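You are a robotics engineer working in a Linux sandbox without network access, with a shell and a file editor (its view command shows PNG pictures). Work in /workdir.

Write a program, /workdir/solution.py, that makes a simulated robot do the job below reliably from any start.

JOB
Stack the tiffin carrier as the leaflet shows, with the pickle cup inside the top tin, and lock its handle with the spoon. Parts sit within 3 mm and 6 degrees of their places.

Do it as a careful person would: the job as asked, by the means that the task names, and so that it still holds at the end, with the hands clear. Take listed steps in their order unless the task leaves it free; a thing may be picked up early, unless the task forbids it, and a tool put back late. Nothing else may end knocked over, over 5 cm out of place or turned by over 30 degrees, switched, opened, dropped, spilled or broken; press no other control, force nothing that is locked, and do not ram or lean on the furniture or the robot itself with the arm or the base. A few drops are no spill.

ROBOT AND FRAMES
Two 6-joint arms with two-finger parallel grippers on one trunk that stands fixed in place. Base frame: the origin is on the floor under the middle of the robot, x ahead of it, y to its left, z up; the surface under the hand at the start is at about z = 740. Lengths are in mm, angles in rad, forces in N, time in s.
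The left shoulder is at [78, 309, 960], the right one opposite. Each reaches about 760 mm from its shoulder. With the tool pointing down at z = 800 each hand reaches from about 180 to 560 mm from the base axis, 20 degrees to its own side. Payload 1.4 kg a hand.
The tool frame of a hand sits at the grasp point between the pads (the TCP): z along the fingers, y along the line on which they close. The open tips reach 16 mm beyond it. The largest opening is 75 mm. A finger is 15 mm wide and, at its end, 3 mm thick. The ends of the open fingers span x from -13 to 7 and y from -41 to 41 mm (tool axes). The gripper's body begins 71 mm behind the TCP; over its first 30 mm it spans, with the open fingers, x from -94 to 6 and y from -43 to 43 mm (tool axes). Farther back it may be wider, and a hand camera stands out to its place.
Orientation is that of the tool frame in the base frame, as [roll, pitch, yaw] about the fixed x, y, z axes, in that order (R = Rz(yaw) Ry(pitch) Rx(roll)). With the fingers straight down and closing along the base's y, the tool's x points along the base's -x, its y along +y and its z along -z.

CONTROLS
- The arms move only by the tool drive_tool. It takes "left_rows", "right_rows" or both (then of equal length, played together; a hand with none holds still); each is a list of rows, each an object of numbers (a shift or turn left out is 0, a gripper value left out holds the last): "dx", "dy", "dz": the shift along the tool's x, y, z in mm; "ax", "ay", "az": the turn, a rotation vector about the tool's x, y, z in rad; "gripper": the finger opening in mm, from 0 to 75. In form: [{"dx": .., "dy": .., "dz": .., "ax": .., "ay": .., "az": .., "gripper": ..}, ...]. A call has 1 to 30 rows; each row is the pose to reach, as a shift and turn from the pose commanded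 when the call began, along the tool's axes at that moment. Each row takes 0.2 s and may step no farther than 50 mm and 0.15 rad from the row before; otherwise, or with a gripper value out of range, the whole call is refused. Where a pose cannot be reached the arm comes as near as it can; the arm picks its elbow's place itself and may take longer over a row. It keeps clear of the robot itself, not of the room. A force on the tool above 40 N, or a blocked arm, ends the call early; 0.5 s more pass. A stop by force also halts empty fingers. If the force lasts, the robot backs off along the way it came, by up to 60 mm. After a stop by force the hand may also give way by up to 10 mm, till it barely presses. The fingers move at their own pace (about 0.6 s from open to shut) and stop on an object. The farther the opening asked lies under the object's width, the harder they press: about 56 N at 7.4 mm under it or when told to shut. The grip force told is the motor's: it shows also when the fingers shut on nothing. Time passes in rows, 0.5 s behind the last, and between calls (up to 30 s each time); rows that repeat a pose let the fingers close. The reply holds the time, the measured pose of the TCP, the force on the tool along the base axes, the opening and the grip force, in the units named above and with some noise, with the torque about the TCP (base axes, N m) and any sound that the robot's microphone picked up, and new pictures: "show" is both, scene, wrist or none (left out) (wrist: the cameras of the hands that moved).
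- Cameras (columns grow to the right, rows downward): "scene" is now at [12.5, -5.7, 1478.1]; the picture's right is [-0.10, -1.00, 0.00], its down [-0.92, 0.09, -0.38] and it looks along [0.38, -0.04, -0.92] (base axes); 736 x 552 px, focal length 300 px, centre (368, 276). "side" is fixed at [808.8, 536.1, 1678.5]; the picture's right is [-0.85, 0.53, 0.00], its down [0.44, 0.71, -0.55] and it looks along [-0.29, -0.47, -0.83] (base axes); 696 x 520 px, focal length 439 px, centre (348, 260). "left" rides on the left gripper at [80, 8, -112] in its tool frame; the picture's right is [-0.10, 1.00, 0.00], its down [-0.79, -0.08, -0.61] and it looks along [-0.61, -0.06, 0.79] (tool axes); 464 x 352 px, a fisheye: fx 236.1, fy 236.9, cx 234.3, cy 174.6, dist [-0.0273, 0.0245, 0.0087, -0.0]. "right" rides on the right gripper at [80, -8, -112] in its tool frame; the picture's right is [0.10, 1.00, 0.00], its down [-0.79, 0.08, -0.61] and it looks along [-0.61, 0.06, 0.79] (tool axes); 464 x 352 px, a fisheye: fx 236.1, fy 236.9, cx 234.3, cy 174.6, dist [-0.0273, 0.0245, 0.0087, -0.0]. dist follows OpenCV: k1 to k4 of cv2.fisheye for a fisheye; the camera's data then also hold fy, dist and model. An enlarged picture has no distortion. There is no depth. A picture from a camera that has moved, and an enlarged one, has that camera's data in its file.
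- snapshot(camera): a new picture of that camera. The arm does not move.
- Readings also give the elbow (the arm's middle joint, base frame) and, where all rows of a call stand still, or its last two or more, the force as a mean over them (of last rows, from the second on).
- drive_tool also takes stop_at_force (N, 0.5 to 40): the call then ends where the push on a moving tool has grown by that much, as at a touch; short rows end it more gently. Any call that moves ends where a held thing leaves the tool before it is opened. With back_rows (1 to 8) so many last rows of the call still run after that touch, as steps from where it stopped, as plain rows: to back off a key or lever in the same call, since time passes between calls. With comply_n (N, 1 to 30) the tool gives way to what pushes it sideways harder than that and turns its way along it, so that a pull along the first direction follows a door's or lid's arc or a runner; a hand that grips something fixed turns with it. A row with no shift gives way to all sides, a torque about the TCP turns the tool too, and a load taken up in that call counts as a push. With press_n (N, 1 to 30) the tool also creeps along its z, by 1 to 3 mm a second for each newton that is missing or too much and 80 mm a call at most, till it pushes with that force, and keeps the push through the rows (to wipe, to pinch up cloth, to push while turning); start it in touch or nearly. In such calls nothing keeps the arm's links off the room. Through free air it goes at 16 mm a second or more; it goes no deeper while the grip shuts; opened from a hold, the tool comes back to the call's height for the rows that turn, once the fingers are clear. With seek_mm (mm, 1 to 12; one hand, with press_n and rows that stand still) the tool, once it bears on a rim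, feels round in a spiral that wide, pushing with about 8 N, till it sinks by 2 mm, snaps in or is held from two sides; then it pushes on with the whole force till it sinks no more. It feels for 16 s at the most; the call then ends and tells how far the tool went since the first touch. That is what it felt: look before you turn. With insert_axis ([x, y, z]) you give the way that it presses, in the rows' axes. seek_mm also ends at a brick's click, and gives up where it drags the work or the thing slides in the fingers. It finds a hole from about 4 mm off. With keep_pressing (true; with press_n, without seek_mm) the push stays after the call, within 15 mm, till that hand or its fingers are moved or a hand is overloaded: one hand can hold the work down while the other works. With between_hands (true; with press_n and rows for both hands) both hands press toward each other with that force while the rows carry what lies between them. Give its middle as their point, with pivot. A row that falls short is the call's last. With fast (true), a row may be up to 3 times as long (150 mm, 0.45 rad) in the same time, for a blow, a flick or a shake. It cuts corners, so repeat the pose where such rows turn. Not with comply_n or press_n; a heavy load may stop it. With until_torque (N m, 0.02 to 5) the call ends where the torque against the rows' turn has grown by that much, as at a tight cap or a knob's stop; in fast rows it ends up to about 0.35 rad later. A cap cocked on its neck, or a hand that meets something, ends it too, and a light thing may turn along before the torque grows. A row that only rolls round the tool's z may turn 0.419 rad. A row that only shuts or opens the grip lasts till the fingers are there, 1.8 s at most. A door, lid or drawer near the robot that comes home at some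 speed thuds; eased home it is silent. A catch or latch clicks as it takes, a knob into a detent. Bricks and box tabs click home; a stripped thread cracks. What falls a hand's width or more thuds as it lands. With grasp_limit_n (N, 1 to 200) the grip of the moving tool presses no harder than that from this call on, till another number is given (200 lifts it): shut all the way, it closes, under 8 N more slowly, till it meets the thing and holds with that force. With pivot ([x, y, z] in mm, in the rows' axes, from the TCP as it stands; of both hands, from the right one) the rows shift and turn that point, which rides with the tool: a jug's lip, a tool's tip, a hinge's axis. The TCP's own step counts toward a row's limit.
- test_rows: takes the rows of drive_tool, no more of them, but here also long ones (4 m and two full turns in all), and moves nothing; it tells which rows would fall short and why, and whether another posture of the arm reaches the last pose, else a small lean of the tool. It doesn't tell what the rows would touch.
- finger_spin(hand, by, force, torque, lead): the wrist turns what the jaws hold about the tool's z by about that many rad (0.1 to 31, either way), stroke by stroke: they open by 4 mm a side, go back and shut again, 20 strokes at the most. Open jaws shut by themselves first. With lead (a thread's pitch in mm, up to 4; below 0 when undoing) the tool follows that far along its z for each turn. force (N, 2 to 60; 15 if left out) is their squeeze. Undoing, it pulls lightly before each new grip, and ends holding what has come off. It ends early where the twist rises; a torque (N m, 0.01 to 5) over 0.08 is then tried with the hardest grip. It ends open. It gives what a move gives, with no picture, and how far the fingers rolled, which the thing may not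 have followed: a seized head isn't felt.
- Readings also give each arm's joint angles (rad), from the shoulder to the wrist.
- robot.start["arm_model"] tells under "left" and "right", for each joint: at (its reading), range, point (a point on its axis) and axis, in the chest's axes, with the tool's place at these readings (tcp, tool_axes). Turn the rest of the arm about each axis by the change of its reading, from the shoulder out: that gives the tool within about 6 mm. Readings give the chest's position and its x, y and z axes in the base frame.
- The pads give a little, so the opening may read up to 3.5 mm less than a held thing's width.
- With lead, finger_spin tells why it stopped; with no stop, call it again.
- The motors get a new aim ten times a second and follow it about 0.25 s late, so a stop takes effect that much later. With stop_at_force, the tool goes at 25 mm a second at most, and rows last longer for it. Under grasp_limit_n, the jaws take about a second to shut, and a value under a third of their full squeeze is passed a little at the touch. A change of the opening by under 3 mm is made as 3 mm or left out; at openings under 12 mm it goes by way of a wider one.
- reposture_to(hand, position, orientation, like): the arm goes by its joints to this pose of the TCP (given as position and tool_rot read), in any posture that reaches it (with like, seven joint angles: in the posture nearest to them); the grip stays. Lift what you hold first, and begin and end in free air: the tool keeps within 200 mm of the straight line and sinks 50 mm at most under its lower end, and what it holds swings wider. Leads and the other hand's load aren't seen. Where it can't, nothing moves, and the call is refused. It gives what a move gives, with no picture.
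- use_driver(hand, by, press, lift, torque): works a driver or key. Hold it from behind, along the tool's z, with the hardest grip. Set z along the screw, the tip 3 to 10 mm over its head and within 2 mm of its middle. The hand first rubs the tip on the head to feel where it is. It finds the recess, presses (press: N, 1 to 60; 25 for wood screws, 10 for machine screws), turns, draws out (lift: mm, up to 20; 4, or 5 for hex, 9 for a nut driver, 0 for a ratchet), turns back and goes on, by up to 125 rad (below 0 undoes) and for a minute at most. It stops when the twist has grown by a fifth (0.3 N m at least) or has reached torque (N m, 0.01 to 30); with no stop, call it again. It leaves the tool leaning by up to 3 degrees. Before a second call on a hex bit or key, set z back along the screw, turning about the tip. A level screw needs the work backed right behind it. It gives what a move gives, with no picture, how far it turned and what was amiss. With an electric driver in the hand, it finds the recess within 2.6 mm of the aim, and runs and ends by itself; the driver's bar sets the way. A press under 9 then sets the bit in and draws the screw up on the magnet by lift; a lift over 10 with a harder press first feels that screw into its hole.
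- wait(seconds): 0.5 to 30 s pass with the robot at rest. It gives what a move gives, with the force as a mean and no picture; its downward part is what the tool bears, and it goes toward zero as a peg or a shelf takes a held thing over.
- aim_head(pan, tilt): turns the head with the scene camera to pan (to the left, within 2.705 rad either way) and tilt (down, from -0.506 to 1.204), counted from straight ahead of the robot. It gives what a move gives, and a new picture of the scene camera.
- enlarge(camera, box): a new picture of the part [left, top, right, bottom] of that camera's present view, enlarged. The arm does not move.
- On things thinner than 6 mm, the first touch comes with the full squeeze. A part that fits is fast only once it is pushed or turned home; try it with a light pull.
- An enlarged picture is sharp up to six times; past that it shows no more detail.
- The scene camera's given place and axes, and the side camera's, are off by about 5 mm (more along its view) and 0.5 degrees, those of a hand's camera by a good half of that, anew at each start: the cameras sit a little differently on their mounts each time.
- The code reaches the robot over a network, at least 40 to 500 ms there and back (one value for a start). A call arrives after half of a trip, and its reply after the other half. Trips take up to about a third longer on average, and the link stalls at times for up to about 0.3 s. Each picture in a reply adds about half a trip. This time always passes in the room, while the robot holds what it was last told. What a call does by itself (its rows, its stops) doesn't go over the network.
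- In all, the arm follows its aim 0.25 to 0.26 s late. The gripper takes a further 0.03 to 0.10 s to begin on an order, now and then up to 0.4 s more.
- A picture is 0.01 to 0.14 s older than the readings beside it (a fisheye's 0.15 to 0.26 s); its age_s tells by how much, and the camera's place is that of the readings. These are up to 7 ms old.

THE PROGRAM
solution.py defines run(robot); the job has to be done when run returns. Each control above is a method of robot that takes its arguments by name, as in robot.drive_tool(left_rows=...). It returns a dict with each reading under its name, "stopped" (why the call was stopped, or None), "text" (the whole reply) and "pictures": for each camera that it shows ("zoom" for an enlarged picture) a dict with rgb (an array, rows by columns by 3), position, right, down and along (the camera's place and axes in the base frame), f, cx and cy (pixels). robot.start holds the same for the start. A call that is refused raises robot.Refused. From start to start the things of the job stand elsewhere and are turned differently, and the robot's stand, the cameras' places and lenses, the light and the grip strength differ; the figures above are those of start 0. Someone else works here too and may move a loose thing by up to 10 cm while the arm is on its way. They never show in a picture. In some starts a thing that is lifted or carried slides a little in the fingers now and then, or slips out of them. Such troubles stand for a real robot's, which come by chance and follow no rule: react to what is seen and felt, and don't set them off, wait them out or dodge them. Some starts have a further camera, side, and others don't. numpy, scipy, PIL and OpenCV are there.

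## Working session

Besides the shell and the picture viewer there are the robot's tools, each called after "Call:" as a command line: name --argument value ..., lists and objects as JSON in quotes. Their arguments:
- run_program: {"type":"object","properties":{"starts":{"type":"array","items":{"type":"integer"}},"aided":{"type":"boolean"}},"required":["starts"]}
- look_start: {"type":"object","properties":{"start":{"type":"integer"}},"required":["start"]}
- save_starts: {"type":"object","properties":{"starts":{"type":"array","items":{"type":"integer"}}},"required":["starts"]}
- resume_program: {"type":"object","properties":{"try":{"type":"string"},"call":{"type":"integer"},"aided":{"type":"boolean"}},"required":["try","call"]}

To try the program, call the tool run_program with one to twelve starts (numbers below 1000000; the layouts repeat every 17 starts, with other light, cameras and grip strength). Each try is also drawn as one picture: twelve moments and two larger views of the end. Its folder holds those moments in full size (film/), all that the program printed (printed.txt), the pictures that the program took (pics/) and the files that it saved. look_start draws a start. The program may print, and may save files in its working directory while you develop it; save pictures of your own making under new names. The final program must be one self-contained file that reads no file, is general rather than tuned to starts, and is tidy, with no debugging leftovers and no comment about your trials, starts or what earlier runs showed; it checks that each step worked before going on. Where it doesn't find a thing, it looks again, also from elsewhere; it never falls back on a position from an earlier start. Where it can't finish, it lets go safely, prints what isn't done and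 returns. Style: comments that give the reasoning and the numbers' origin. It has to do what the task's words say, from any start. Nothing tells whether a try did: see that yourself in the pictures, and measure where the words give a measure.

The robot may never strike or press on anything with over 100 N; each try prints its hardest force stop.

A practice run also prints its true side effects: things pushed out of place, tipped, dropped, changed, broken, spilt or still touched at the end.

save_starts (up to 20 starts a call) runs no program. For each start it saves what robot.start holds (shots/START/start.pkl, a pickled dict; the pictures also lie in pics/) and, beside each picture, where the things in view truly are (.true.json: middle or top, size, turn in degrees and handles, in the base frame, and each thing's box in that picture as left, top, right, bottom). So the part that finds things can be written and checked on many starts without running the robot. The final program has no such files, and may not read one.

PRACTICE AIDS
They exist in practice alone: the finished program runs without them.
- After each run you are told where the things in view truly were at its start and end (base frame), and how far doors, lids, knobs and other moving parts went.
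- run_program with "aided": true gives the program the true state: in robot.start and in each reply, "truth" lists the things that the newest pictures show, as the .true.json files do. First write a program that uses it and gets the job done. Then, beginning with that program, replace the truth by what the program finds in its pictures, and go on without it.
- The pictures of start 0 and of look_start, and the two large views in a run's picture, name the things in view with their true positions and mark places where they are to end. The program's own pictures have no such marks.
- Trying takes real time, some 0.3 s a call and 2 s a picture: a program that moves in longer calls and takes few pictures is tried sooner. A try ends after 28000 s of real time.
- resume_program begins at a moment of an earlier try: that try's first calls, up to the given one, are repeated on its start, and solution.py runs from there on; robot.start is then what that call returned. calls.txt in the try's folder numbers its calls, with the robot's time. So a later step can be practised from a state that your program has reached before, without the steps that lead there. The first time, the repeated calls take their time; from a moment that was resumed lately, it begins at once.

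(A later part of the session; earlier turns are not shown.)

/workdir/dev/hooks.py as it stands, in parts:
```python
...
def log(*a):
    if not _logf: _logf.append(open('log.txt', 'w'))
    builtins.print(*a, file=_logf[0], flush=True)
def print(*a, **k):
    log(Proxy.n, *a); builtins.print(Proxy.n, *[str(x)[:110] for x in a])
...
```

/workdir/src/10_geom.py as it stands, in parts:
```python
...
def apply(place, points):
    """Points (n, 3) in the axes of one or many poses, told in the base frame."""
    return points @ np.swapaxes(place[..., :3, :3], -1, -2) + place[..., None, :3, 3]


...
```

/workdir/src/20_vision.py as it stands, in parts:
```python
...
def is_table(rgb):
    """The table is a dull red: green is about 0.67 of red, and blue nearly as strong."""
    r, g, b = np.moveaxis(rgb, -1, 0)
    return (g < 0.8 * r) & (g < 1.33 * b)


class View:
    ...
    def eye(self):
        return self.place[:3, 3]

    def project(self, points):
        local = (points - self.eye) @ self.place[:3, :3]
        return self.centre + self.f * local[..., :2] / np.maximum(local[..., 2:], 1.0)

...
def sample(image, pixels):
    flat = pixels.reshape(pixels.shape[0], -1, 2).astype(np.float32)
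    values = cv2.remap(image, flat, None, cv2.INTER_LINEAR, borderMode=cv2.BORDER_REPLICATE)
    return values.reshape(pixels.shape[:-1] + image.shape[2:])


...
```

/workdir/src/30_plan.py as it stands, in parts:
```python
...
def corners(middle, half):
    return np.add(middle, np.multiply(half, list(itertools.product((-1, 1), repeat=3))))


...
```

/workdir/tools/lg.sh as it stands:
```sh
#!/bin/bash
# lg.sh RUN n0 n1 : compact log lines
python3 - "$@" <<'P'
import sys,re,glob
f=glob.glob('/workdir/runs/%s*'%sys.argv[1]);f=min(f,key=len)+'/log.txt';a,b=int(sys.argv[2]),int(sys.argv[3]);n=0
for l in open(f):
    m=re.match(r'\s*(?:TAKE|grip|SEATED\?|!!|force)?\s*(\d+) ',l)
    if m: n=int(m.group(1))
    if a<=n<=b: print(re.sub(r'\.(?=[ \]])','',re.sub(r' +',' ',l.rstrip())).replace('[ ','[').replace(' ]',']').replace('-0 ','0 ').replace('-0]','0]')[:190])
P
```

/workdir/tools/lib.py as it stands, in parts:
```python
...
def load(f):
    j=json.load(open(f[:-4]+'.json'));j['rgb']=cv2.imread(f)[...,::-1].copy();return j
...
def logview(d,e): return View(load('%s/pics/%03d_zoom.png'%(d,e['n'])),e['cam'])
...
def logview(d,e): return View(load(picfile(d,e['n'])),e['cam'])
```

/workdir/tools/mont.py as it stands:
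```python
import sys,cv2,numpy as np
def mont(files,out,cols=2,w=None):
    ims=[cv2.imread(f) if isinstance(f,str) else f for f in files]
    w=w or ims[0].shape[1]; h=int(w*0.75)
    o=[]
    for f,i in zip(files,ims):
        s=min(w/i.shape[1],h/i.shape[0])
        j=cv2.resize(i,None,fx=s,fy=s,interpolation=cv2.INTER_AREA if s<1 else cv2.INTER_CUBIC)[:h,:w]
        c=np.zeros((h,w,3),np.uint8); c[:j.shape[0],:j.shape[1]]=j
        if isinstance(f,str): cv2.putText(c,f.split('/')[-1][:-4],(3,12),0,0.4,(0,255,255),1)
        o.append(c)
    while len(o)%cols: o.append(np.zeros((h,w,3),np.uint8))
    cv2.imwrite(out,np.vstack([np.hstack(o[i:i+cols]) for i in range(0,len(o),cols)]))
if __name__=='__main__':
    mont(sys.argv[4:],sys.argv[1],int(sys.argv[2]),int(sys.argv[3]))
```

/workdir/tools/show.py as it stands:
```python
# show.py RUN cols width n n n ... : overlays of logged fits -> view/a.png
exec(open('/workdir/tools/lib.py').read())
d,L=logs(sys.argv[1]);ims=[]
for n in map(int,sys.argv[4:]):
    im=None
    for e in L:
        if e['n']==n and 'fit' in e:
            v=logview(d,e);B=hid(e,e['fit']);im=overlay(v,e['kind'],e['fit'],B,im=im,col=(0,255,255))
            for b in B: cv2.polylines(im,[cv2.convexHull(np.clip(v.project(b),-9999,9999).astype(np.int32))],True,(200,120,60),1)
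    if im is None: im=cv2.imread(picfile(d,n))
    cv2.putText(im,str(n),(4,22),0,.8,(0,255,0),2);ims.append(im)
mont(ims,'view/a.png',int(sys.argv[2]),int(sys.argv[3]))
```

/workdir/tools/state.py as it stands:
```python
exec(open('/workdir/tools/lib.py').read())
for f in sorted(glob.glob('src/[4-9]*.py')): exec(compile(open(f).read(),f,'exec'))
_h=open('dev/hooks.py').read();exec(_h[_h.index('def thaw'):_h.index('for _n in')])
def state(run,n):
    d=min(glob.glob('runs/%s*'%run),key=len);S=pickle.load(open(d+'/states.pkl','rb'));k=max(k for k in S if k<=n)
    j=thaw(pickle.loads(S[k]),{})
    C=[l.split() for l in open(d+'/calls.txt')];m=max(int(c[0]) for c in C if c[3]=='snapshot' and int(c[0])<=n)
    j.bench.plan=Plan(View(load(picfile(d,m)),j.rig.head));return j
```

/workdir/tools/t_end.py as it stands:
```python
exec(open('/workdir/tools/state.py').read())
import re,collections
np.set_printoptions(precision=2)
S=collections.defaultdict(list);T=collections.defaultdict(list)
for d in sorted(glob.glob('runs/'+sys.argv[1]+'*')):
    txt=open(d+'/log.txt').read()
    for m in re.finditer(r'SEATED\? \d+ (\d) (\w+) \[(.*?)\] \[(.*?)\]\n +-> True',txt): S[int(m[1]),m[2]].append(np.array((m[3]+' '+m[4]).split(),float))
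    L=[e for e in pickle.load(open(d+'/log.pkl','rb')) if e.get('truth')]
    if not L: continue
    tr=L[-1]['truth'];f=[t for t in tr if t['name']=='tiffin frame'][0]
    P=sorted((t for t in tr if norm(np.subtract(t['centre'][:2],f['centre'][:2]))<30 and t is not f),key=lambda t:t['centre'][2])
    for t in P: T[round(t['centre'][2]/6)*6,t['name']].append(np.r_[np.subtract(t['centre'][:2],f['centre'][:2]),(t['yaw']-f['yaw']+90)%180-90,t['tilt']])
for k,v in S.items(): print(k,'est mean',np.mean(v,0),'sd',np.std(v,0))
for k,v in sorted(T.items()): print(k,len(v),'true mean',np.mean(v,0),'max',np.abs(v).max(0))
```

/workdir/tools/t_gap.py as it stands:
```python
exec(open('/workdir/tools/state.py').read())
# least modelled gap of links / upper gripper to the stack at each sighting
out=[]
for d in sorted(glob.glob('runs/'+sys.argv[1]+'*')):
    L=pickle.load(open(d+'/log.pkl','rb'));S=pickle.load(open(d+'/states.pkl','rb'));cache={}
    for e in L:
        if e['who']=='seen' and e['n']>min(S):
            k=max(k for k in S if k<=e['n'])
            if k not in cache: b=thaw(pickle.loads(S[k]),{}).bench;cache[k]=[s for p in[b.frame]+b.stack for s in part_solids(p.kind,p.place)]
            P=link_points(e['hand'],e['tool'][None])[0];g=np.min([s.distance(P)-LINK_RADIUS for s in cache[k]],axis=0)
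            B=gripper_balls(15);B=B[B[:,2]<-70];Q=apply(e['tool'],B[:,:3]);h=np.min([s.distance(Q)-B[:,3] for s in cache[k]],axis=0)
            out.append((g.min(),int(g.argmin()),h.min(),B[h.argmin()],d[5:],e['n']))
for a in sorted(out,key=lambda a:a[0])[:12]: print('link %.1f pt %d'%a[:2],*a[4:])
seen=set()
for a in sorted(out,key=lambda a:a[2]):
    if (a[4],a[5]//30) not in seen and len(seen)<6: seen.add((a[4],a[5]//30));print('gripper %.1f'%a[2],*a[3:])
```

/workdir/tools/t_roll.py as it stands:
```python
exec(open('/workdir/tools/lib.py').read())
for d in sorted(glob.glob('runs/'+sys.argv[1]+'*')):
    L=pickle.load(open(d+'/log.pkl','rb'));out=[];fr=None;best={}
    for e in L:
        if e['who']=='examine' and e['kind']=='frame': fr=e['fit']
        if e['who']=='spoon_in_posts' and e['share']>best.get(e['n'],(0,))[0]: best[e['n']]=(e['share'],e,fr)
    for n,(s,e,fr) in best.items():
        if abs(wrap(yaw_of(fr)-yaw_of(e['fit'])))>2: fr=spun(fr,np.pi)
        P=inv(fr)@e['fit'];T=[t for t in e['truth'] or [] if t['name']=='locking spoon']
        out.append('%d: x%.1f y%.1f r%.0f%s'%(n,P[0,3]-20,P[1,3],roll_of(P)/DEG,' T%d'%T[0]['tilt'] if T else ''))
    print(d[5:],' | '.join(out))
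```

```bash
cd /workdir && (timeout 500 python3 tools/t_gap.py 040 2>&1 | tail -30 | cut -c1-200); python3 tools/t_end.py 040 2>&1 | tail -30 | cut -c1-220
```

```text
link -36.4 pt 0 040_start66 491
link 14.1 pt 0 040_start57 96
link 14.4 pt 0 040_start66 509
link 17.8 pt 0 040_start57 99
link 22.2 pt 0 040_start44 470
link 24.9 pt 0 040_start44 467
link 26.0 pt 0 040_start44 46
link 26.2 pt 0 040_start66 512
link 27.3 pt 1 040_start44 139
link 27.4 pt 1 040_start66 147
link 27.9 pt 1 040_start64 159
link 28.3 pt 1 040_start50 123
gripper -25.0 [ -44.    0. -135.   32.] 040_start66 491
gripper 4.6 [  89.    0. -124.   25.] 040_start50 400
gripper 6.4 [ -5.  10. -79.  14.] 040_start53 221
gripper 7.1 [ -5.  30. -79.  14.] 040_start51 151
gripper 7.5 [ -5. -30. -79.  14.] 040_start39 274
gripper 9.1 [ -5.  30. -79.  14.] 040_start60 145
(0, 'tin') est mean [-0.17 -0.3  -0.76  0.24  0.47  0.07] sd [0.51 0.36 0.52 0.16 0.14 0.13]
(1, 'lid') est mean [ 0.8   0.19 -0.04 -0.18  0.1   0.  ] sd [0.84 0.87 0.43 0.09 0.12 0.  ]
(2, 'tin') est mean [-0.12  0.04 -0.48  0.24  0.36  0.07] sd [0.54 0.63 0.51 0.15 0.14 0.22]
(3, 'lid') est mean [ 0.55  0.39 -0.02 -0.17 -0.03  0.  ] sd [0.96 0.46 0.48 0.09 0.12 0.  ]
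(4, 'tin') est mean [-0.03  0.12 -0.35  0.23  0.24  0.12] sd [0.38 0.8  0.53 0.12 0.18 0.2 ]
(5, 'cup') est mean [ 0.74  0.58 -0.37  0.23  0.67  0.  ] sd [0.4  0.74 0.07 0.11 0.14 0.  ]
(6, 'lid') est mean [ 0.65 -0.05  0.21 -0.1   0.    0.  ] sd [0.71 0.82 0.43 0.14 0.11 0.  ]
(7, 'handle') est mean [-1.15  0.06  2.14  0.12  2.22 -0.1 ] sd [0.69 0.38 0.43 0.19 0.25 0.16]
(768, 'tiffin tin') 12 true mean [ 0.5  -0.17  0.08  0.  ] max [1. 1. 1. 0.]
(786, 'tin lid') 12 true mean [ 0.58 -0.17 21.08  0.  ] max [ 2.  1. 80.  0.]
(816, 'tiffin tin') 12 true mean [ 0.42 -0.25  0.    0.  ] max [1. 1. 1. 0.]
(834, 'tin lid') 12 true mean [ 0.42  0.25 -1.5   0.  ] max [ 1.  2. 78.  0.]
(852, 'pickle cup') 12 true mean [ 1.    0.42 -9.42  0.  ] max [ 2.  2. 89.  0.]
(864, 'tiffin tin') 12 true mean [ 0.67 -0.17  0.08  0.  ] max [1. 2. 1. 0.]
(876, 'tin lid') 12 true mean [ 0.67 -0.08 -5.58  0.  ] max [ 1.  2. 84.  0.]
(894, 'locking spoon') 12 true mean [ -2.17 -19.67  -0.08   3.08] max [ 4. 21.  1.  8.]
(912, 'carrying handle') 12 true mean [ 0.08  1.08 -0.08  0.  ] max [1. 2. 1. 0.]
```

```bash
cd /workdir && python3 tools/t_roll.py 040 2>&1 | tail -50 | cut -c1-200; grep -h -c . runs/040*/printed.txt; for r in runs/040*; do echo $r; grep -v '^ ' $r/printed.txt | grep -i -E 'trying|not done|isn' | cut -c1-150; done
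```

```text
040_start39 696: x47.8 y-0.6 r14 T23 | 744: x0.9 y-0.4 r18 T15 | 786: x0.8 y-0.3 r-14 T15 | 831: x0.6 y-0.9 r18 T15 | 867: x0.3 y-0.3 r-14 T15 | 905: x1.0 y-0.8 r10 T8
040_start44 529: x48.3 y-1.1 r14 T23 | 574: x0.0 y-0.7 r5 T3
040_start45 543: x46.8 y-2.7 r13 T21 | 595: x-0.9 y-0.8 r5 T3
040_start48 596: x47.6 y-1.7 r15 T25 | 656: x-0.9 y-0.7 r18 T15 | 690: x0.7 y0.2 r-14 T15 | 720: x1.3 y-0.5 r8 T7 | 752: x0.6 y-0.8 r3 T2
040_start50 508: x48.6 y-2.2 r14 T22 | 553: x-0.9 y-0.8 r7 T5 | 584: x1.2 y-0.6 r2 T1
040_start51 553: x48.0 y-2.5 r14 T22 | 607: x0.4 y-1.0 r19 T15 | 640: x0.0 y-1.0 r8 T6 | 670: x0.7 y-1.0 r7 T5 | 706: x1.4 y-1.1 r5 T3
040_start53 541: x47.3 y-1.9 r14 T22 | 582: x-0.2 y-0.8 r4 T3
040_start57 735: x48.6 y0.0 r14 T21 | 793: x-0.2 y-0.6 r6 T5 | 832: x0.5 y-0.7 r4 T3
040_start60 448: x47.4 y-1.7 r15 T22 | 495: x-0.1 y-0.6 r5 T3
040_start63 494: x49.1 y-2.0 r44 T47 | 541: x16.9 y0.3 r18 T15 | 575: x-0.5 y-0.9 r4 T2
040_start64 581: x46.1 y-1.6 r14 T23 | 638: x0.7 y-0.7 r5 T4
040_start66 495: x4.2 y-16.3 r-15 T15 | 573: x47.8 y-1.2 r14 T23 | 621: x17.3 y0.8 r17 T15 | 660: x0.4 y1.0 r18 T15 | 708: x0.7 y0.2 r-14 T15 | 742: x-0.8 y-0.5 r8 T7 | 768: x0.3 y-0.6 r3 T2
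5
2
1
2
2
1
2
3
1
3
2
3
runs/040_start39
70 Trying again: the handle isn't where it was
98 Trying again: the right arm was stopped: stopped in row 12 (right hand): the held thing left the tool; the commanded pose is
163 Trying again: the left arm was stopped: stopped in row 7 (left hand): the held thing left the tool; the commanded pose is no
905 The handle is locked, but the spoon's bowl isn't level.
runs/040_start44
26 Trying again: the handle isn't where it was
runs/040_start45
runs/040_start48
111 Trying again: the left arm was stopped: stopped in row 9 (left hand): the held thing left the tool; the commanded pose is no
runs/040_start50
181 Trying again: the tin has slipped out
runs/040_start51
runs/040_start53
275 Trying again: the tin isn't where it was
runs/040_start57
66 Trying again: the handle isn't seen in the hand
221 Trying again: the lid isn't where it was
runs/040_start60
runs/040_start63
234 Trying again: the tin isn't where it was
535 Trying again: the spoon isn't seen in the hand
runs/040_start64
223 Trying again: the tin isn't where it was
runs/040_start66
491 Trying again: the spoon isn't where it was
615 Trying again: the spoon isn't seen in the hand
```

```bash
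cd /workdir && tools/lg.sh 040_start66 470 530 | cut -c1-220; cat tools/t_gap.py
```

```text
 470 watch handle 0.79/0.40 [391 -21.3 893.1] t0.9 y85 d[-0.4 0.1 0.6] r[0 0 -0.2] F[1 2 0] T 387 -20 894 y-95 t3
 470 watch frame 0.72/0.21 [390.4 -20.1 740] t0.1 y-95 d[-0.1 0.1 0] r[0 0 0] F[1 2 0] T 388 -19 740 y85 t0
 grip 472 38 -> 38.1 shift [4.6 -10.4 -8.9] skew [-1 3.3 -1.4] sag [-0.7 -4.3 -0.7 -1.6 -2.3 0.3] F [-0.8 -0.7 0.4]
 476 examine frame 0.84/0.56 [390.7 -20.1 740.1] t0.1 y-95 d[0.3 0 0] r[0 0 0.1] F[2 -2 1] T 388 -19 740 y85 t0
 477 examine handle 0.89/0.89 [388.5 -19.5 890.5] t2.0 y-95 d[-2.3 0.5 2.3] r[0 1.9 -0.1] F[2 -2 1] T 387 -18 888 y-95 t0
SEATED? 477 7 handle [-2.3 0.5 2.3] [0 1.9 -0.1]
 -> True
 479 examine spoon 0.27/0.27 [786.6 -500.1 744.5] t1.0 y-88 d[1.6 -5 0] r[0 0 1.9] F[2 -2 1] T 203 42 761 y-113 t15
 480 examine spoon 0.32/0.32 [728.3 156 744.5] t1.0 y-173 d[-1.5 -5.5 0] r[0 0 1.9] F[2 -2 1] T 203 42 761 y-113 t15
 481 examine spoon 0.29/0.29 [589.4 763.8 744.5] t1.0 y-179 d[-8.5 -23.5 0] r[0 0 -1.6] F[2 -2 1] T 203 42 761 y-113 t15
 482 examine spoon 0.13/0.13 [368.4 774.1 744.5] t1.0 y175 d[-2.4 -1 0] r[0 0 0] F[2 -2 1] T 203 42 761 y-113 t15
 grip 483 75 -> 75.1 shift [0 0 0] skew [0 0 0] sag [-0.4 -2.2 -0.4 -0.8 -1.1 0.1] F [0.9 -1.7 1.6]
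 485 sight_part handle 0.82/0.56 [385.5 -4.2 895.4] t1.6 y-92 d[-4.5 15.4 7.2] r[1.6 0 2.4] F[-3 -2 -1] T 387 -18 888 y-95 t0
 487 examine spoon 0.74/0.74 [209.1 42.1 745] t10.2 y-114 d[-1.4 -3.5 0.5] r[6.1 -9.1 -1.7] F[-3 -2 -1] T 203 42 761 y-113 t15
TAKE 488 t=969 spoon right [209.1 42.2 744.5] -> [385.1 -88.8 898.8] lean 10 cost 4.3 [-15 -22.5]
 grip 489 15 -> 15.2 shift [0 0 0] skew [0 0 0] sag [-0.1 -0.5 -0.1 -0.2 -0.3 0] F [1.5 -1.3 1.8]
 491 sight_part spoon 0.91/0.50 [199.3 57 766.2] t15.2 y-112 d[-9.8 14.8 21.7] r[-1.8 -15.4 1.1] F[-2 -3 2] T 203 42 761 y-113 t15
491 Trying again: the spoon isn't where it was
 494 examine frame 0.84/0.56 [390.5 -20.1 740.1] t0.1 y-95 d[-0.2 -0.1 0] r[0 0 0] F[0 0 -2] T 388 -19 740 y85 t0
 495 spoon_in_posts spoon 0.25/0.23 [372.5 -42.9 897.6] t15.1 y-95 d[-16.4 0.2 0] r[-0.7 0 -0.3] F[0 0 -2] T 203 42 761 y-113 t15
 495 spoon_in_posts spoon 0.23/0.20 [396 -49.4 897.6] t0.1 y-95 d[7.1 -6.4 0] r[0 0 0.1] F[0 0 -2] T 203 42 761 y-113 t15
 495 spoon_in_posts spoon 0.24/0.22 [373.5 -38.9 897.6] t14.9 y-95 d[-15.4 4.2 0] r[0 0 0.1] F[0 0 -2] T 203 42 761 y-113 t15
 495 spoon_in_posts spoon 0.22/0.20 [395.8 -49.4 897.6] t15.1 y-95 d[8.9 17.5 0] r[0 0 0.1] F[0 0 -2] T 203 42 761 y-113 t15
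 495 spoon_in_posts spoon 0.24/0.22 [372.1 -51.8 897.6] t0.6 y-95 d[-14.7 15.1 0] r[-0.1 -0.7 0] F[0 0 -2] T 203 42 761 y-113 t15
 495 spoon_in_posts spoon 0.17/0.16 [371.8 -55.1 897.6] t15.0 y-93 d[-15.1 11.8 0] r[-0.6 0 1.4] F[0 0 -2] T 203 42 761 y-113 t15
 495 spoon_in_posts spoon 0.21/0.19 [370.4 -69.4 897.9] t21.5 y-83 d[-15.1 14.4 0] r[2 -4.3 10.7] F[0 0 -2] T 203 42 761 y-113 t15
 495 spoon_in_posts spoon 0.22/0.20 [371.5 -58.7 897.9] t16.9 y-84 d[-13.9 25.1 0] r[-0.3 -3 9.7] F[0 0 -2] T 203 42 761 y-113 t15
 495 spoon_in_posts spoon 0.20/0.19 [371.2 -66.4 897.9] t24.0 y-86 d[-14.3 17.4 0] r[-2.3 -4.1 8.1] F[0 0 -2] T 203 42 761 y-113 t15
 495 spoon_in_posts spoon 0.14/0.12 [395 -98.4 891.1] t16.9 y-86 d[11.4 7.3 0] r[-2.2 -6.5 7.1] F[0 0 -2] T 203 42 761 y-113 t15
 495 spoon_in_posts spoon 0.19/0.17 [374.4 -74 891.1] t16.7 y-84 d[-9.3 31.7 0] r[-0.6 -3.8 9.2] F[0 0 -2] T 203 42 761 y-113 t15
 495 spoon_in_posts spoon 0.16/0.15 [373.7 -85 891.1] t22.1 y-86 d[-9.9 20.7 0] r[-2.7 -2.1 8.4] F[0 0 -2] T 203 42 761 y-113 t15
 495 spoon_in_posts spoon 0.13/0.11 [391.4 -97.3 896.8] t24.7 y-78 d[5.9 -14.3 0] r[-0.7 -11.8 10.7] F[0 0 -2] T 203 42 761 y-113 t15
 495 spoon_in_posts spoon 0.14/0.12 [369.5 -95.1 896.8] t26.2 y-79 d[-16.1 -12.1 0] r[-0.9 -8.6 12.2] F[0 0 -2] T 203 42 761 y-113 t15
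 495 spoon_in_posts spoon 0.15/0.13 [395.3 -66.8 896.8] t31.7 y-79 d[9.8 16.2 0] r[-3.6 -8 11.8] F[0 0 -2] T 203 42 761 y-113 t15
 495 spoon_in_posts spoon 0.16/0.14 [398.6 -91.6 886.7] t25.8 y-78 d[14.8 12 0] r[0.4 -11.3 11.7] F[0 0 -2] T 203 42 761 y-113 t15
 495 spoon_in_posts spoon 0.12/0.12 [395.7 -120.1 886.7] t26.1 y-80 d[11.9 -16.6 0] r[-2.4 -11.8 9.5] F[0 0 -2] T 203 42 761 y-113 t15
 495 spoon_in_posts spoon 0.13/0.12 [395.9 -120.5 886.7] t33.6 y-80 d[12.1 -16.9 0] r[-3.1 -9.9 10] F[0 0 -2] T 203 42 761 y-113 t15
 495 spoon_in_posts spoon 0.19/0.16 [396.1 -43 897.6] t45.1 y-95 d[7.3 0 0] r[0 0 0.2] F[0 0 -2] T 203 42 761 y-113 t15
 495 spoon_in_posts spoon 0.24/0.22 [373.9 -40.4 897.6] t44.9 y-95 d[-14.9 2.6 0] r[0 0 0.1] F[0 0 -2] T 203 42 761 y-113 t15
 495 spoon_in_posts spoon 0.19/0.17 [394.3 -65.5 897.6] t45.1 y-95 d[7.4 1.5 0] r[0 0 0.1] F[0 0 -2] T 203 42 761 y-113 t15
 495 spoon_in_posts spoon 0.17/0.15 [395.2 -66.7 897.6] t44.9 y-95 d[8.4 0.2 0] r[0 0 0.1] F[0 0 -2] T 203 42 761 y-113 t15
 495 spoon_in_posts spoon 0.08/0.07 [389.8 -82.7 897.9] t46.4 y-88 d[4.3 1.1 0] r[4.9 -3 6.1] F[0 0 -2] T 203 42 761 y-113 t15
 495 spoon_in_posts spoon 0.17/0.16 [395.1 -66.4 897.9] t47.1 y-88 d[9.7 17.4 0] r[-7.1 -1.2 6.3] F[0 0 -2] T 203 42 761 y-113 t15
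 495 spoon_in_posts spoon 0.12/0.11 [394.4 -101.3 891.2] t41.3 y-91 d[10.8 4.4 0] r[-10.2 -3.6 2.6] F[0 0 -2] T 203 42 761 y-113 t15
 495 spoon_in_posts spoon 0.14/0.12 [372.7 -104.3 891.1] t49.5 y-87 d[-11 1.4 0] r[-4.5 -3.3 6.9] F[0 0 -2] T 203 42 761 y-113 t15
 495 spoon_in_posts spoon 0.13/0.11 [390.9 -100.5 896.8] t37.5 y-80 d[5.4 -17.6 0] r[-3.2 -13 8.7] F[0 0 -2] T 203 42 761 y-113 t15
 495 spoon_in_posts spoon 0.15/0.13 [391.8 -102.2 896.8] t57.0 y-82 d[6.3 -19.2 0] r[-5.4 -9 9.1] F[0 0 -2] T 203 42 761 y-113 t15
 495 spoon_in_posts spoon 0.16/0.14 [398.1 -93.5 886.7] t38.0 y-79 d[14.3 10.1 0] r[-1 -13.5 9.6] F[0 0 -2] T 203 42 761 y-113 t15
 495 spoon_in_posts spoon 0.12/0.11 [398.3 -102.5 886.7] t52.8 y-84 d[14.5 1.1 0] r[-8 -5.3 9] F[0 0 -2] T 203 42 761 y-113 t15
 495 spoon_in_posts spoon 0.16/0.15 [369.2 -42.3 897.6] t75.1 y-95 d[-19.6 0.8 0] r[0 0 0] F[0 0 -2] T 203 42 761 y-113 t15
 495 spoon_in_posts spoon 0.24/0.22 [374.2 -41.9 897.6] t74.9 y-95 d[-14.7 1.1 0] r[0 0 0.1] F[0 0 -2] T 203 42 761 y-113 t15
 495 spoon_in_posts spoon 0.17/0.16 [368.1 -55.4 897.6] t75.1 y-95 d[-18.7 11.6 0] r[0 0 0] F[0 0 -2] T 203 42 761 y-113 t15
 495 spoon_in_posts spoon 0.17/0.16 [395.7 -70.1 897.6] t74.9 y-95 d[8.9 -3.2 0] r[0 0 0.1] F[0 0 -2] T 203 42 761 y-113 t15
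 495 spoon_in_posts spoon 0.12/0.11 [365.7 -69 897.9] t73.7 y-92 d[-19.8 14.8 0] r[-8.3 -1.1 2.1] F[0 0 -2] T 203 42 761 y-113 t15
 495 spoon_in_posts spoon 0.17/0.15 [395.6 -70.1 897.9] t77.4 y-89 d[10.1 13.7 0] r[-8.3 -2 5.4] F[0 0 -2] T 203 42 761 y-113 t15
 495 spoon_in_posts spoon 0.11/0.10 [399.5 -109.2 891.1] t72.6 y-90 d[15.9 -3.5 0] r[-8.9 -2.2 3.7] F[0 0 -2] T 203 42 761 y-113 t15
 495 spoon_in_posts spoon 0.16/0.15 [374.5 -86 891.1] t76.1 y-90 d[-9.1 19.7 0] r[-10.1 -0.7 4.1] F[0 0 -2] T 203 42 761 y-113 t15
 495 spoon_in_posts spoon 0.03/0.02 [389 -101 896.8] t76.9 y-96 d[3.5 -18 0] r[-2.3 0.7 -0.8] F[0 0 -2] T 203 42 761 y-113 t15
 495 spoon_in_posts spoon 0.14/0.10 [400.4 12.9 896.8] t83.1 y-89 d[14.9 95.9 0] r[-1.1 -6.8 2.4] F[0 0 -2] T 203 42 761 y-113 t15
 495 spoon_in_posts spoon 0.13/0.11 [401.8 -105.7 886.7] t63.8 y-81 d[18 -2.2 0] r[-3.1 -12.6 8.4] F[0 0 -2] T 203 42 761 y-113 t15
 495 spoon_in_posts spoon 0.17/0.16 [377.6 -81 886.7] t82.8 y-84 d[-6.2 22.6 0] r[-9.1 -7.1 7.8] F[0 0 -2] T 203 42 761 y-113 t15
 497 examine spoon 0.27/0.27 [786.6 -500.1 744.5] t1.0 y-88 d[1.6 -5 0] r[0 0 1.9] F[0 0 -2] T 203 42 761 y-113 t15
 498 examine spoon 0.29/0.29 [591.8 763.8 744.5] t1.0 y-179 d[-6.1 -23.5 0] r[0 0 -1.6] F[0 0 -2] T 203 42 761 y-113 t15
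 499 examine spoon 0.34/0.34 [728.2 156 744.5] t1.0 y-173 d[-1.6 -5.5 0] r[0 0 1.9] F[0 0 -2] T 203 42 761 y-113 t15
 500 examine spoon 0.11/0.11 [368.4 774.1 744.5] t1.0 y175 d[-2.5 -1 0] r[0 0 0] F[0 0 -2] T 203 42 761 y-113 t15
 grip 501 75 -> 74.4 shift [0 0 0] skew [0 0 0] sag [0 -0.1 0 -0.1 -0.1 0] F [0.7 -0.4 -0.5]
 503 sight_part handle 0.81/0.55 [384.3 -4.2 895.9] t2.0 y-92 d[-5.5 15.5 7.7] r[2 0.3 2.8] F[-3 -4 -2] T 387 -18 888 y-95 t0
 505 examine spoon 0.74/0.74 [211.3 41 752.7] t17.9 y-114 d[-2.4 -7.6 8.2] r[-4.2 -17.6 -1.5] F[-3 -4 -2] T 203 42 761 y-113 t15
TAKE 506 t=1011 spoon right [211 38.8 761] -> [385 -88.9 898.8] lean 10 cost 6.7 [-30 -37.5]
 grip 507 15 -> 14.8 shift [0 0 0] skew [0 0 0] sag [0 0 0 0 0 0] F [1.3 -0.6 -0.5]
 509 sight_part spoon 0.91/0.51 [200.5 57.2 766.9] t15.9 y-112 d[-10.5 18.4 5.9] r[2.9 -1.8 1.5] F[-1 -2 1] T 203 42 761 y-113 t15
 512 sight_part spoon 0.74/0.74 [209.2 41.2 763.4] t16.4 y-113 d[-1.8 2.4 2.4] r[-0.4 -1.3 0.8] F[0 0 1] T 203 42 761 y-113 t15
 514 sight_part spoon 0.76/0.76 [211 39.1 761.3] t13.3 y-114 d[0 0.2 0.3] r[0.6 1.6 -0.1] F[1 0 -2] T 203 42 761 y-113 t15
 518 sight_part spoon 0.79/0.79 [211.2 38.8 760.8] t14.9 y-114 d[0.2 0 -0.2] r[0.1 0 -0.1] F[-2 -2 -1] T 203 42 761 y-113 t15
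 grip 519 0 -> 3.3 shift [11.9 -18.8 -6.5] skew [-3.2 1.5 -2.1] sag [-0.7 -1.8 0.3 -2.4 -0.2 0.3] F [-0.5 -0.9 -0.6]
 521 sight_load spoon 0.69/0.32 [214.5 36.8 794.8] t16.1 y-118 d[4.4 -1.5 5.6] r[5.1 -2.4 -4.7] F[0 1 -3] T 202 43 789 y-113 t16
 in hand off [-1.3 -2.1 -6.1] [0.6 -7 2.2]
 grip 523 75 -> 75.1 shift [0 0 0] skew [0 0 0] sag [0.1 2.1 1 -0.6 0.8 -1.1] F [0.4 0.9 0.5]
 525 sight_part handle 0.67/0.67 [390.6 -29.7 899.2] t2.8 y-94 d[0.7 -10 11] r[-1.5 -2.4 0.4] F[0 1 -1] T 387 -18 888 y-95 t0
 527 sight_part handle 0.65/0.65 [389.9 -20.1 889.8] t0.4 y-95 d[0 -0.4 1.6] r[-0.2 -0.3 0.2] F[4 -1 2] T 387 -18 888 y-95 t0
 528 sight_load spoon 0.86/0.44 [368 -237.9 896.7] t27.2 y-90 d[-6.3 -1 -6.8] r[-7.5 -3.4 5.5] F[4 -1 2] T 371 -239 897 y-93 t24
 in hand off [0.5 2.1 2] [4 1.4 -1.8]
 529 watch spoon 0.85/0.79 [371 -240.3 900] t25.6 y-94 d[3 -2.5 3.3] r[1 1.4 -4.1] F[4 -1 2] T 371 -239 897 y-93 t24
exec(open('/workdir/tools/state.py').read())
# least modelled gap of links / upper gripper to the stack at each sighting
out=[]
for d in sorted(glob.glob('runs/'+sys.argv[1]+'*')):
    L=pickle.load(open(d+'/log.pkl','rb'));S=pickle.load(open(d+'/states.pkl','rb'));cache={}
    for e in L:
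        if e['who']=='seen' and e['n']>min(S):
            k=max(k for k in S if k<=e['n'])
            if k not in cache: b=thaw(pickle.loads(S[k]),{}).bench;cache[k]=[s for p in[b.frame]+b.stack for s in part_solids(p.kind,p.place)]
            P=link_points(e['hand'],e['tool'][None])[0];g=np.min([s.distance(P)-LINK_RADIUS for s in cache[k]],axis=0)
            B=gripper_balls(15);B=B[B[:,2]<-70];Q=apply(e['tool'],B[:,:3]);h=np.min([s.distance(Q)-B[:,3] for s in cache[k]],axis=0)
            out.append((g.min(),int(g.argmin()),h.min(),B[h.argmin()],d[5:],e['n']))
for a in sorted(out,key=lambda a:a[0])[:12]: print('link %.1f pt %d'%a[:2],*a[4:])
seen=set()
for a in sorted(out,key=lambda a:a[2]):
    if (a[4],a[5]//30) not in seen and len(seen)<6: seen.add((a[4],a[5]//30));print('gripper %.1f'%a[2],*a[3:])
```

```bash
cd /workdir && tools/lg.sh 040_start66 0 40 | grep -i spoon | cut -c1-200; python3 tools/show.py 040_start66 2 700 486 487 491 505; cat tools/refit.py; cat tools/state.py
```

```text
 20 examine spoon 0.29/0.29 [577.7 745.9 747.5] t0.9 y-180 d[-7.9 -26.3 3] r[0 -0.1 -2.1] F[3 -4 4] T 203 42 761 y-113 t15
 21 examine spoon 0.29/0.29 [756 -485.6 761.7] t15.0 y-87 d[0 -1.6 0.7] r[0 0 3.1] F[3 -4 4] T 203 42 761 y-113 t15
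 22 examine spoon 0.37/0.37 [711.6 167.1 748.7] t0.9 y-169 d[-6 11.7 4.2] r[0.1 -0.1 8.3] F[3 -4 4] T 203 42 761 y-113 t15
 23 examine spoon 0.99/0.57 [198.3 37.6 762.6] t15.0 y-113 d[-2.7 -3.4 1.6] r[0 0 -0.7] F[3 -4 4] T 203 42 761 y-113 t15
 25 examine spoon 0.27/0.27 [786.6 -500.1 744.5] t1.0 y-88 d[1.6 -5 0] r[0 0 1.9] F[3 -4 4] T 203 42 761 y-113 t15
 26 examine spoon 0.29/0.29 [591.8 763.8 744.5] t1.0 y-179 d[-6.1 -23.5 0] r[0 0 -1.6] F[3 -4 4] T 203 42 761 y-113 t15
 27 examine spoon 0.16/0.16 [728.9 162.1 744.5] t1.0 y-177 d[-0.9 0.7 0] r[0 0 0] F[3 -4 4] T 203 42 761 y-113 t15
 28 examine spoon 0.21/0.17 [238 315.5 744.5] t1.0 y31 d[5.3 -2.5 0] r[0 0 0.9] F[3 -4 4] T 203 42 761 y-113 t15
 32 examine spoon 0.69/0.69 [196.4 36.1 758.8] t17.5 y-111 d[-1.5 -9.7 14.3] r[-2.5 -17.5 -1.4] F[1 1 1] T 203 42 761 y-113 t15
 35 examine spoon 0.27/0.27 [786.6 -500.1 744.5] t1.0 y-88 d[1.6 -5 0] r[0 0 1.9] F[1 -1 0] T 203 42 761 y-113 t15
 36 examine spoon 0.29/0.29 [591.8 763.8 744.5] t1.0 y-179 d[-6.1 -23.6 0] r[0 0 -1.6] F[1 -1 0] T 203 42 761 y-113 t15
 37 examine spoon 0.16/0.16 [728.9 162.2 744.5] t1.0 y-177 d[-0.9 0.7 0] r[0 0 0] F[1 -1 0] T 203 42 761 y-113 t15
 38 examine spoon 0.84/0.61 [205.8 42.4 761] t15.0 y-113 d[-1.2 -1.6 0] r[0 0 -0.8] F[1 -1 0] T 203 42 761 y-113 t15
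# refit.py RUN:n ... : old fit (yellow) and new fit (green) -> view/a.png
exec(open('/workdir/tools/lib.py').read())
ims=[]
for a in sys.argv[1:]:
    r,n=a.split(':');d,L=logs(r);e=[e for e in L if e['n']==int(n) and 'fit' in e][0];v=logview(d,e)
    f=locate(e['kind'],e['guess'],v,*e['a'],**e['k']);im=overlay(v,e['kind'],e['fit'],hid(e,e['fit']),col=(0,255,255));overlay(v,e['kind'],f.place,hid(e,f.place),im=im);ims.append(im)
    x,y=offset(e['guess'],f.place);print(a,'%.2f/%.2f'%(f.share,f.seen),x,y/DEG)
mont(ims,'view/a.png',min(len(ims),5),340 if len(ims)>3 else 480)
exec(open('/workdir/tools/lib.py').read())
for f in sorted(glob.glob('src/[4-9]*.py')): exec(compile(open(f).read(),f,'exec'))
_h=open('dev/hooks.py').read();exec(_h[_h.index('def thaw'):_h.index('for _n in')])
def state(run,n):
    d=min(glob.glob('runs/%s*'%run),key=len);S=pickle.load(open(d+'/states.pkl','rb'));k=max(k for k in S if k<=n)
    j=thaw(pickle.loads(S[k]),{})
    C=[l.split() for l in open(d+'/calls.txt')];m=max(int(c[0]) for c in C if c[3]=='snapshot' and int(c[0])<=n)
    j.bench.plan=Plan(View(load(picfile(d,m)),j.rig.head));return j
```

View /workdir/view/a.png

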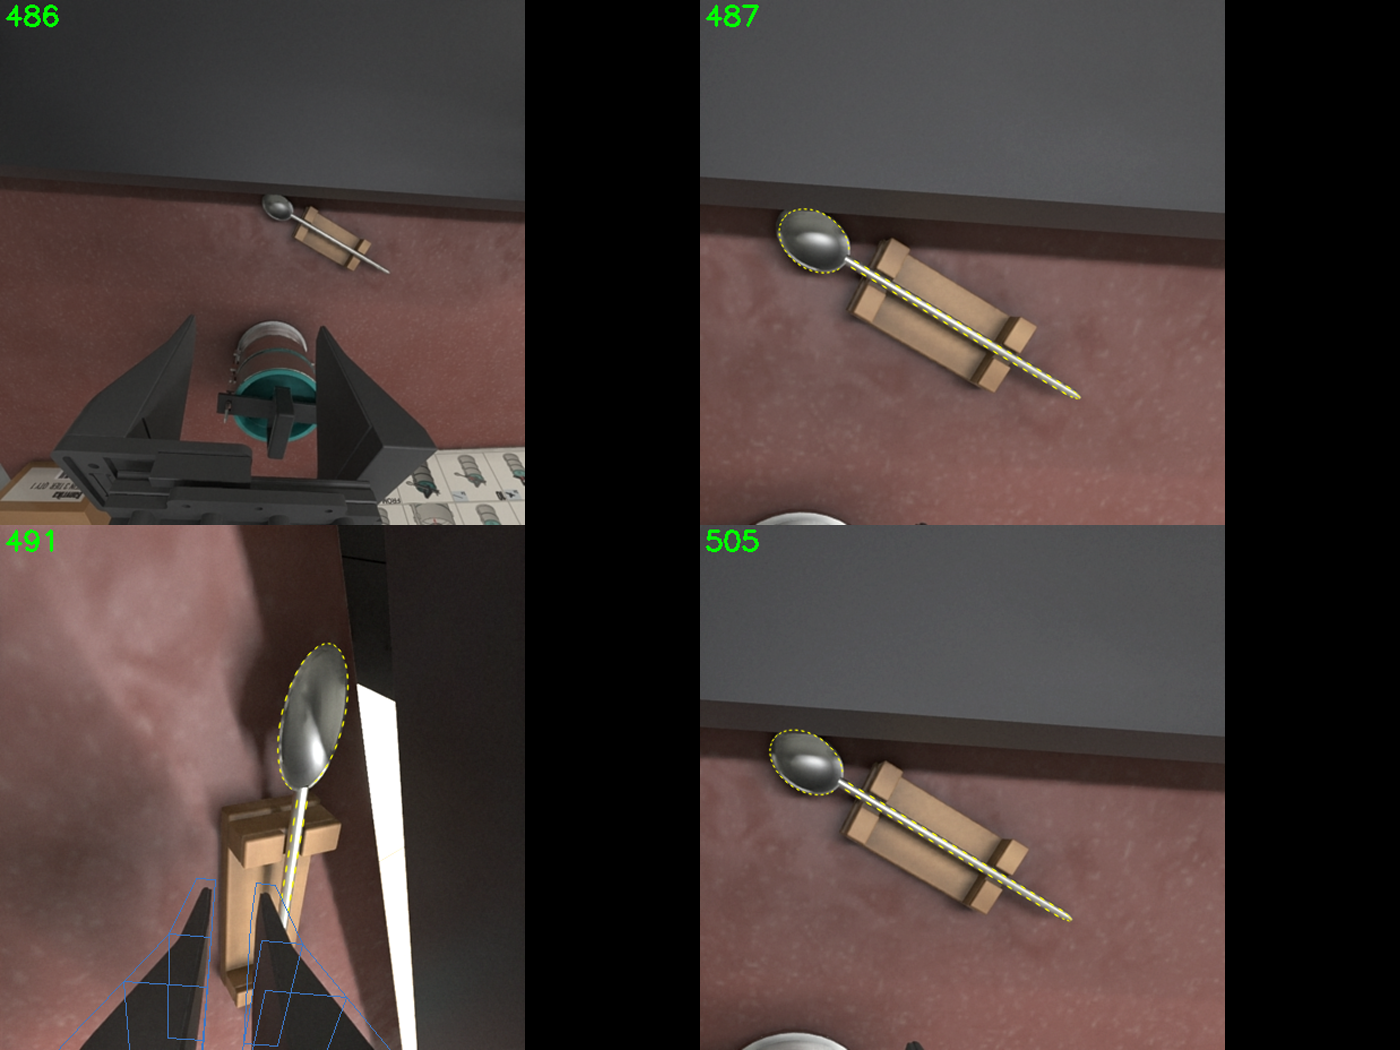

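```bash
cd /workdir && cat tools/lib.py | head -60 | cut -c1-200; cat > tools/t_wood.py <<'E'
exec(open('/workdir/tools/lib.py').read())
for d in sorted(glob.glob('runs/039*')+glob.glob('runs/040*')):
    L=pickle.load(open(d+'/log.pkl','rb'));seen=set()
    for e in L:
        if e.get('kind')=='spoon' and e['who'] in('examine','sight_part') and 'fit' in e and e['guess'][2,3]<775 and e['share']>0.55:
            try: v=logview(d,e)
            except Exception as x: continue
            cam='head' if v.eye[2]>1300 else 'hand'
            if (cam,e['who']) in seen: continue
            seen.add((cam,e['who']))
            beside=corners((-5,0,-8),(25,11,0));far=corners((-5,0,-8),(25,42,0))
            r,g,b=np.median(sample(v.rgb,v.project(apply(e['fit'],beside))),axis=0)
            R,G,B=np.median(v.rgb[is_table(v.rgb)],axis=0)
            print(d[5:],e['n'],e['who'][:5],cam,'z%.0f'%e['guess'][2,3],'wood g/b %.2f g/r %.2f | table g/b %.2f g/r %.2f'%(g/b,g/r,G/B,G/R))
E
python3 tools/t_wood.py 2>&1 | tail -70
```

```text
import pickle,json,time,glob,sys,os
os.chdir('/workdir')
for f in sorted(glob.glob('src/[1-3]*.py')): exec(compile(open(f).read(),f,'exec'))
np.set_printoptions(precision=1,suppress=True,linewidth=190)
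sys.path.insert(0,'tools')
from mont import mont
def load(f):
    j=json.load(open(f[:-4]+'.json'));j['rgb']=cv2.imread(f)[...,::-1].copy();return j
def view_of(f):
    p=load(f);return View(p,camera_place(p))
def overlay(view,kind,place,bodies=(),im=None,k=1,col=(0,255,0)):
    if im is None:
        im=np.clip(view.rgb[...,::-1]*1.2,0,255).astype(np.uint8).copy()
        if k!=1: im=cv2.resize(im,None,fx=k,fy=k,interpolation=cv2.INTER_CUBIC)
    d=Drawn(kind,place,view,bodies)
    for p,a in zip(d.pixels,d.along):
        q=lambda x:tuple(np.rint(((x+.5)*k-.5)*16).astype(int).tolist())
        cv2.line(im,q(p-a*.6),q(p+a*.6),col,1,cv2.LINE_AA,4)
    return im
def cal(kind):
    return [(P,View(load(f),C),f) for k,P,f,C in pickle.load(open('tools/cal.pkl','rb')) if k==kind]
FLAT=(50,50,.01,1e-4,1e-4,.3)
def crop(im,view,pts,k=1,m=10):
    p=view.project(pts)*k;a=np.maximum(p.min(0)-m,0).astype(int);b=(p.max(0)+m).astype(int);return im[a[1]:b[1],a[0]:b[0]]
def sharp_score(kind,C,spread=FLAT):
    s=0
    for P,v,*b in C:
        b=b[0] if b and not isinstance(b[0],str) else []
        fit=refine(kind,P,[(v,b)],spread,(1.6,1.0,.8));d=Drawn(kind,fit.place,v,b);sc=v.scale_at(d.points.mean(0))
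        o,h=find_steps(v,d,1.2*sc);s+=np.mean((h>0)/(1+(o/sc/.3)**2))
    return s/len(C)
def tune(kind,make,p,C,spread=FLAT,steps=(.6,.3,.15)):
    def ev(p):
        EDGES[kind]=lambda eye:make(eye,**p);return sharp_score(kind,C,spread)
    best=ev(p);print(round(best,3))
    for st in steps:
        for rep in range(3):
            ch=False
            for k in p:
                for sg in(1,-1):
                    moved=False
                    while True:
                        q={**p,k:round(p[k]+sg*st,2)};e=ev(q)
                        if e>best+1e-4: best,p,ch,moved=e,q,True,True
                        else: break
                    if moved: break
            if not ch: break
    print(round(best,3),p);ev(p);return p
def logs(run):
    d=min(glob.glob('runs/%s*'%run),key=len);return d,pickle.load(open(d+'/log.pkl','rb'))
def logview(d,e): return View(load('%s/pics/%03d_zoom.png'%(d,e['n'])),e['cam'])
def hid(e,P): return [apply(P,b) for b in e['k'].get('riders',())]+list(e['k'].get('bodies',()))
def plot(series,w=600,h=450,title=''):
    im=np.full((h,w,3),255,np.uint8);A=np.vstack([np.c_[x,y] for x,y in series]);lo,hi=A.min(0),A.max(0);hi=hi+1e-9
    f=lambda p:(((p-lo)/(hi-lo)*[w-60,50-h])+[45,h-25]).astype(np.int32)
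    for ax in(0,1):
        st=10**np.floor(np.log10((hi-lo)[ax]/2));st*=1 if (hi-lo)[ax]/st<10 else 2
        for g in np.arange(np.ceil(lo[ax]/st)*st,hi[ax],st):
            a,b=lo.copy(),hi.copy();a[ax]=b[ax]=g;cv2.line(im,f(a),f(b),(220,220,220));cv2.putText(im,'%g'%round(g,4),f(a)+([-8,15] if ax==0 else [-40,4]),0,.4,(0,0,0))
    for (x,y),c in zip(series,itertools.cycle([(200,0,0),(0,150,0),(0,0,220),(0,150,200),(150,0,150)])):
039_start34 23 exami head z761 wood g/b 1.48 g/r 0.77 | table g/b 1.18 g/r 0.64
039_start34 573 sight hand z761 wood g/b 1.25 g/r 0.83 | table g/b 1.14 g/r 0.72
039_start35 23 exami head z761 wood g/b 1.35 g/r 0.81 | table g/b 1.10 g/r 0.72
039_start35 460 sight hand z761 wood g/b 1.20 g/r 0.87 | table g/b 1.08 g/r 0.74
039_start36 24 exami head z761 wood g/b 1.38 g/r 0.81 | table g/b 1.10 g/r 0.70
039_start36 457 sight hand z761 wood g/b 1.31 g/r 0.80 | table g/b 1.06 g/r 0.73
039_start37 23 exami head z761 wood g/b 1.26 g/r 0.82 | table g/b 1.03 g/r 0.72
039_start37 432 sight hand z761 wood g/b 1.28 g/r 0.82 | table g/b 1.07 g/r 0.75
039_start38 20 exami head z761 wood g/b 1.43 g/r 0.80 | table g/b 1.16 g/r 0.68
039_start38 441 sight hand z761 wood g/b 1.21 g/r 0.92 | table g/b 1.14 g/r 0.76
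039_start40 33 exami hand z744 wood g/b 1.20 g/r 0.87 | table g/b 1.03 g/r 0.74
039_start40 527 sight hand z761 wood g/b 1.26 g/r 0.84 | table g/b 1.03 g/r 0.75
039_start41 20 exami head z761 wood g/b 1.46 g/r 0.78 | table g/b 1.15 g/r 0.66
039_start41 422 sight hand z761 wood g/b 1.33 g/r 0.78 | table g/b 1.12 g/r 0.72
039_start43 20 exami head z761 wood g/b 1.31 g/r 0.81 | table g/b 1.08 g/r 0.71
039_start43 380 sight hand z761 wood g/b 1.14 g/r 0.90 | table g/b 1.04 g/r 0.74
039_start46 25 exami head z761 wood g/b 1.26 g/r 0.83 | table g/b 1.03 g/r 0.72
039_start46 401 sight hand z761 wood g/b 1.18 g/r 0.88 | table g/b 1.02 g/r 0.76
039_start47 36 exami hand z761 wood g/b 1.35 g/r 0.81 | table g/b 1.15 g/r 0.69
039_start47 500 sight hand z761 wood g/b 1.38 g/r 0.74 | table g/b 1.13 g/r 0.73
039_start49 22 exami head z761 wood g/b 1.41 g/r 0.82 | table g/b 1.14 g/r 0.70
039_start49 435 sight hand z761 wood g/b 1.17 g/r 0.92 | table g/b 1.17 g/r 0.72
039_start8 36 exami hand z761 wood g/b 1.34 g/r 0.79 | table g/b 1.09 g/r 0.74
039_start8 525 sight hand z761 wood g/b 1.19 g/r 0.90 | table g/b 1.09 g/r 0.75
040_start39 21 exami head z761 wood g/b 1.40 g/r 0.81 | table g/b 1.11 g/r 0.71
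040_start39 617 sight hand z761 wood g/b 1.30 g/r 0.78 | table g/b 1.16 g/r 0.71
040_start44 21 exami head z761 wood g/b 1.35 g/r 0.78 | table g/b 1.11 g/r 0.70
040_start44 467 sight hand z761 wood g/b 1.41 g/r 0.78 | table g/b 1.13 g/r 0.73
040_start45 24 exami head z761 wood g/b 1.43 g/r 0.78 | table g/b 1.16 g/r 0.69
040_start45 485 sight hand z761 wood g/b 1.37 g/r 0.77 | table g/b 1.15 g/r 0.67
040_start48 23 exami head z761 wood g/b 1.35 g/r 0.84 | table g/b 1.08 g/r 0.71
040_start48 529 sight hand z761 wood g/b 1.30 g/r 0.80 | table g/b 1.06 g/r 0.72
040_start50 21 exami head z761 wood g/b 1.30 g/r 0.82 | table g/b 1.06 g/r 0.69
040_start50 452 sight hand z761 wood g/b 1.33 g/r 0.81 | table g/b 1.08 g/r 0.71
040_start51 23 exami head z761 wood g/b 1.37 g/r 0.81 | table g/b 1.09 g/r 0.71
040_start51 473 sight hand z761 wood g/b 1.32 g/r 0.80 | table g/b 1.10 g/r 0.74
040_start53 23 exami head z761 wood g/b 1.40 g/r 0.80 | table g/b 1.13 g/r 0.70
040_start53 486 sight hand z761 wood g/b 1.21 g/r 0.80 | table g/b 1.08 g/r 0.68
040_start57 32 exami hand z761 wood g/b 1.26 g/r 0.83 | table g/b 1.10 g/r 0.74
040_start57 672 sight hand z761 wood g/b 1.32 g/r 0.81 | table g/b 1.07 g/r 0.75
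040_start60 21 exami head z761 wood g/b 1.39 g/r 0.76 | table g/b 1.15 g/r 0.65
040_start60 397 sight hand z761 wood g/b 1.34 g/r 0.83 | table g/b 1.05 g/r 0.76
040_start63 24 exami head z761 wood g/b 1.33 g/r 0.81 | table g/b 1.08 g/r 0.72
040_start63 397 sight hand z761 wood g/b 1.14 g/r 0.95 | table g/b 1.06 g/r 0.78
040_start64 32 exami hand z761 wood g/b 1.29 g/r 0.80 | table g/b 1.10 g/r 0.69
040_start64 526 sight hand z761 wood g/b 1.39 g/r 0.77 | table g/b 1.10 g/r 0.73
040_start66 23 exami head z761 wood g/b 1.29 g/r 0.80 | table g/b 1.06 g/r 0.71
040_start66 32 exami hand z744 wood g/b 1.22 g/r 0.83 | table g/b 1.06 g/r 0.73
040_start66 491 sight hand z744 wood g/b 1.31 g/r 0.81 | table g/b 1.05 g/r 0.75
```

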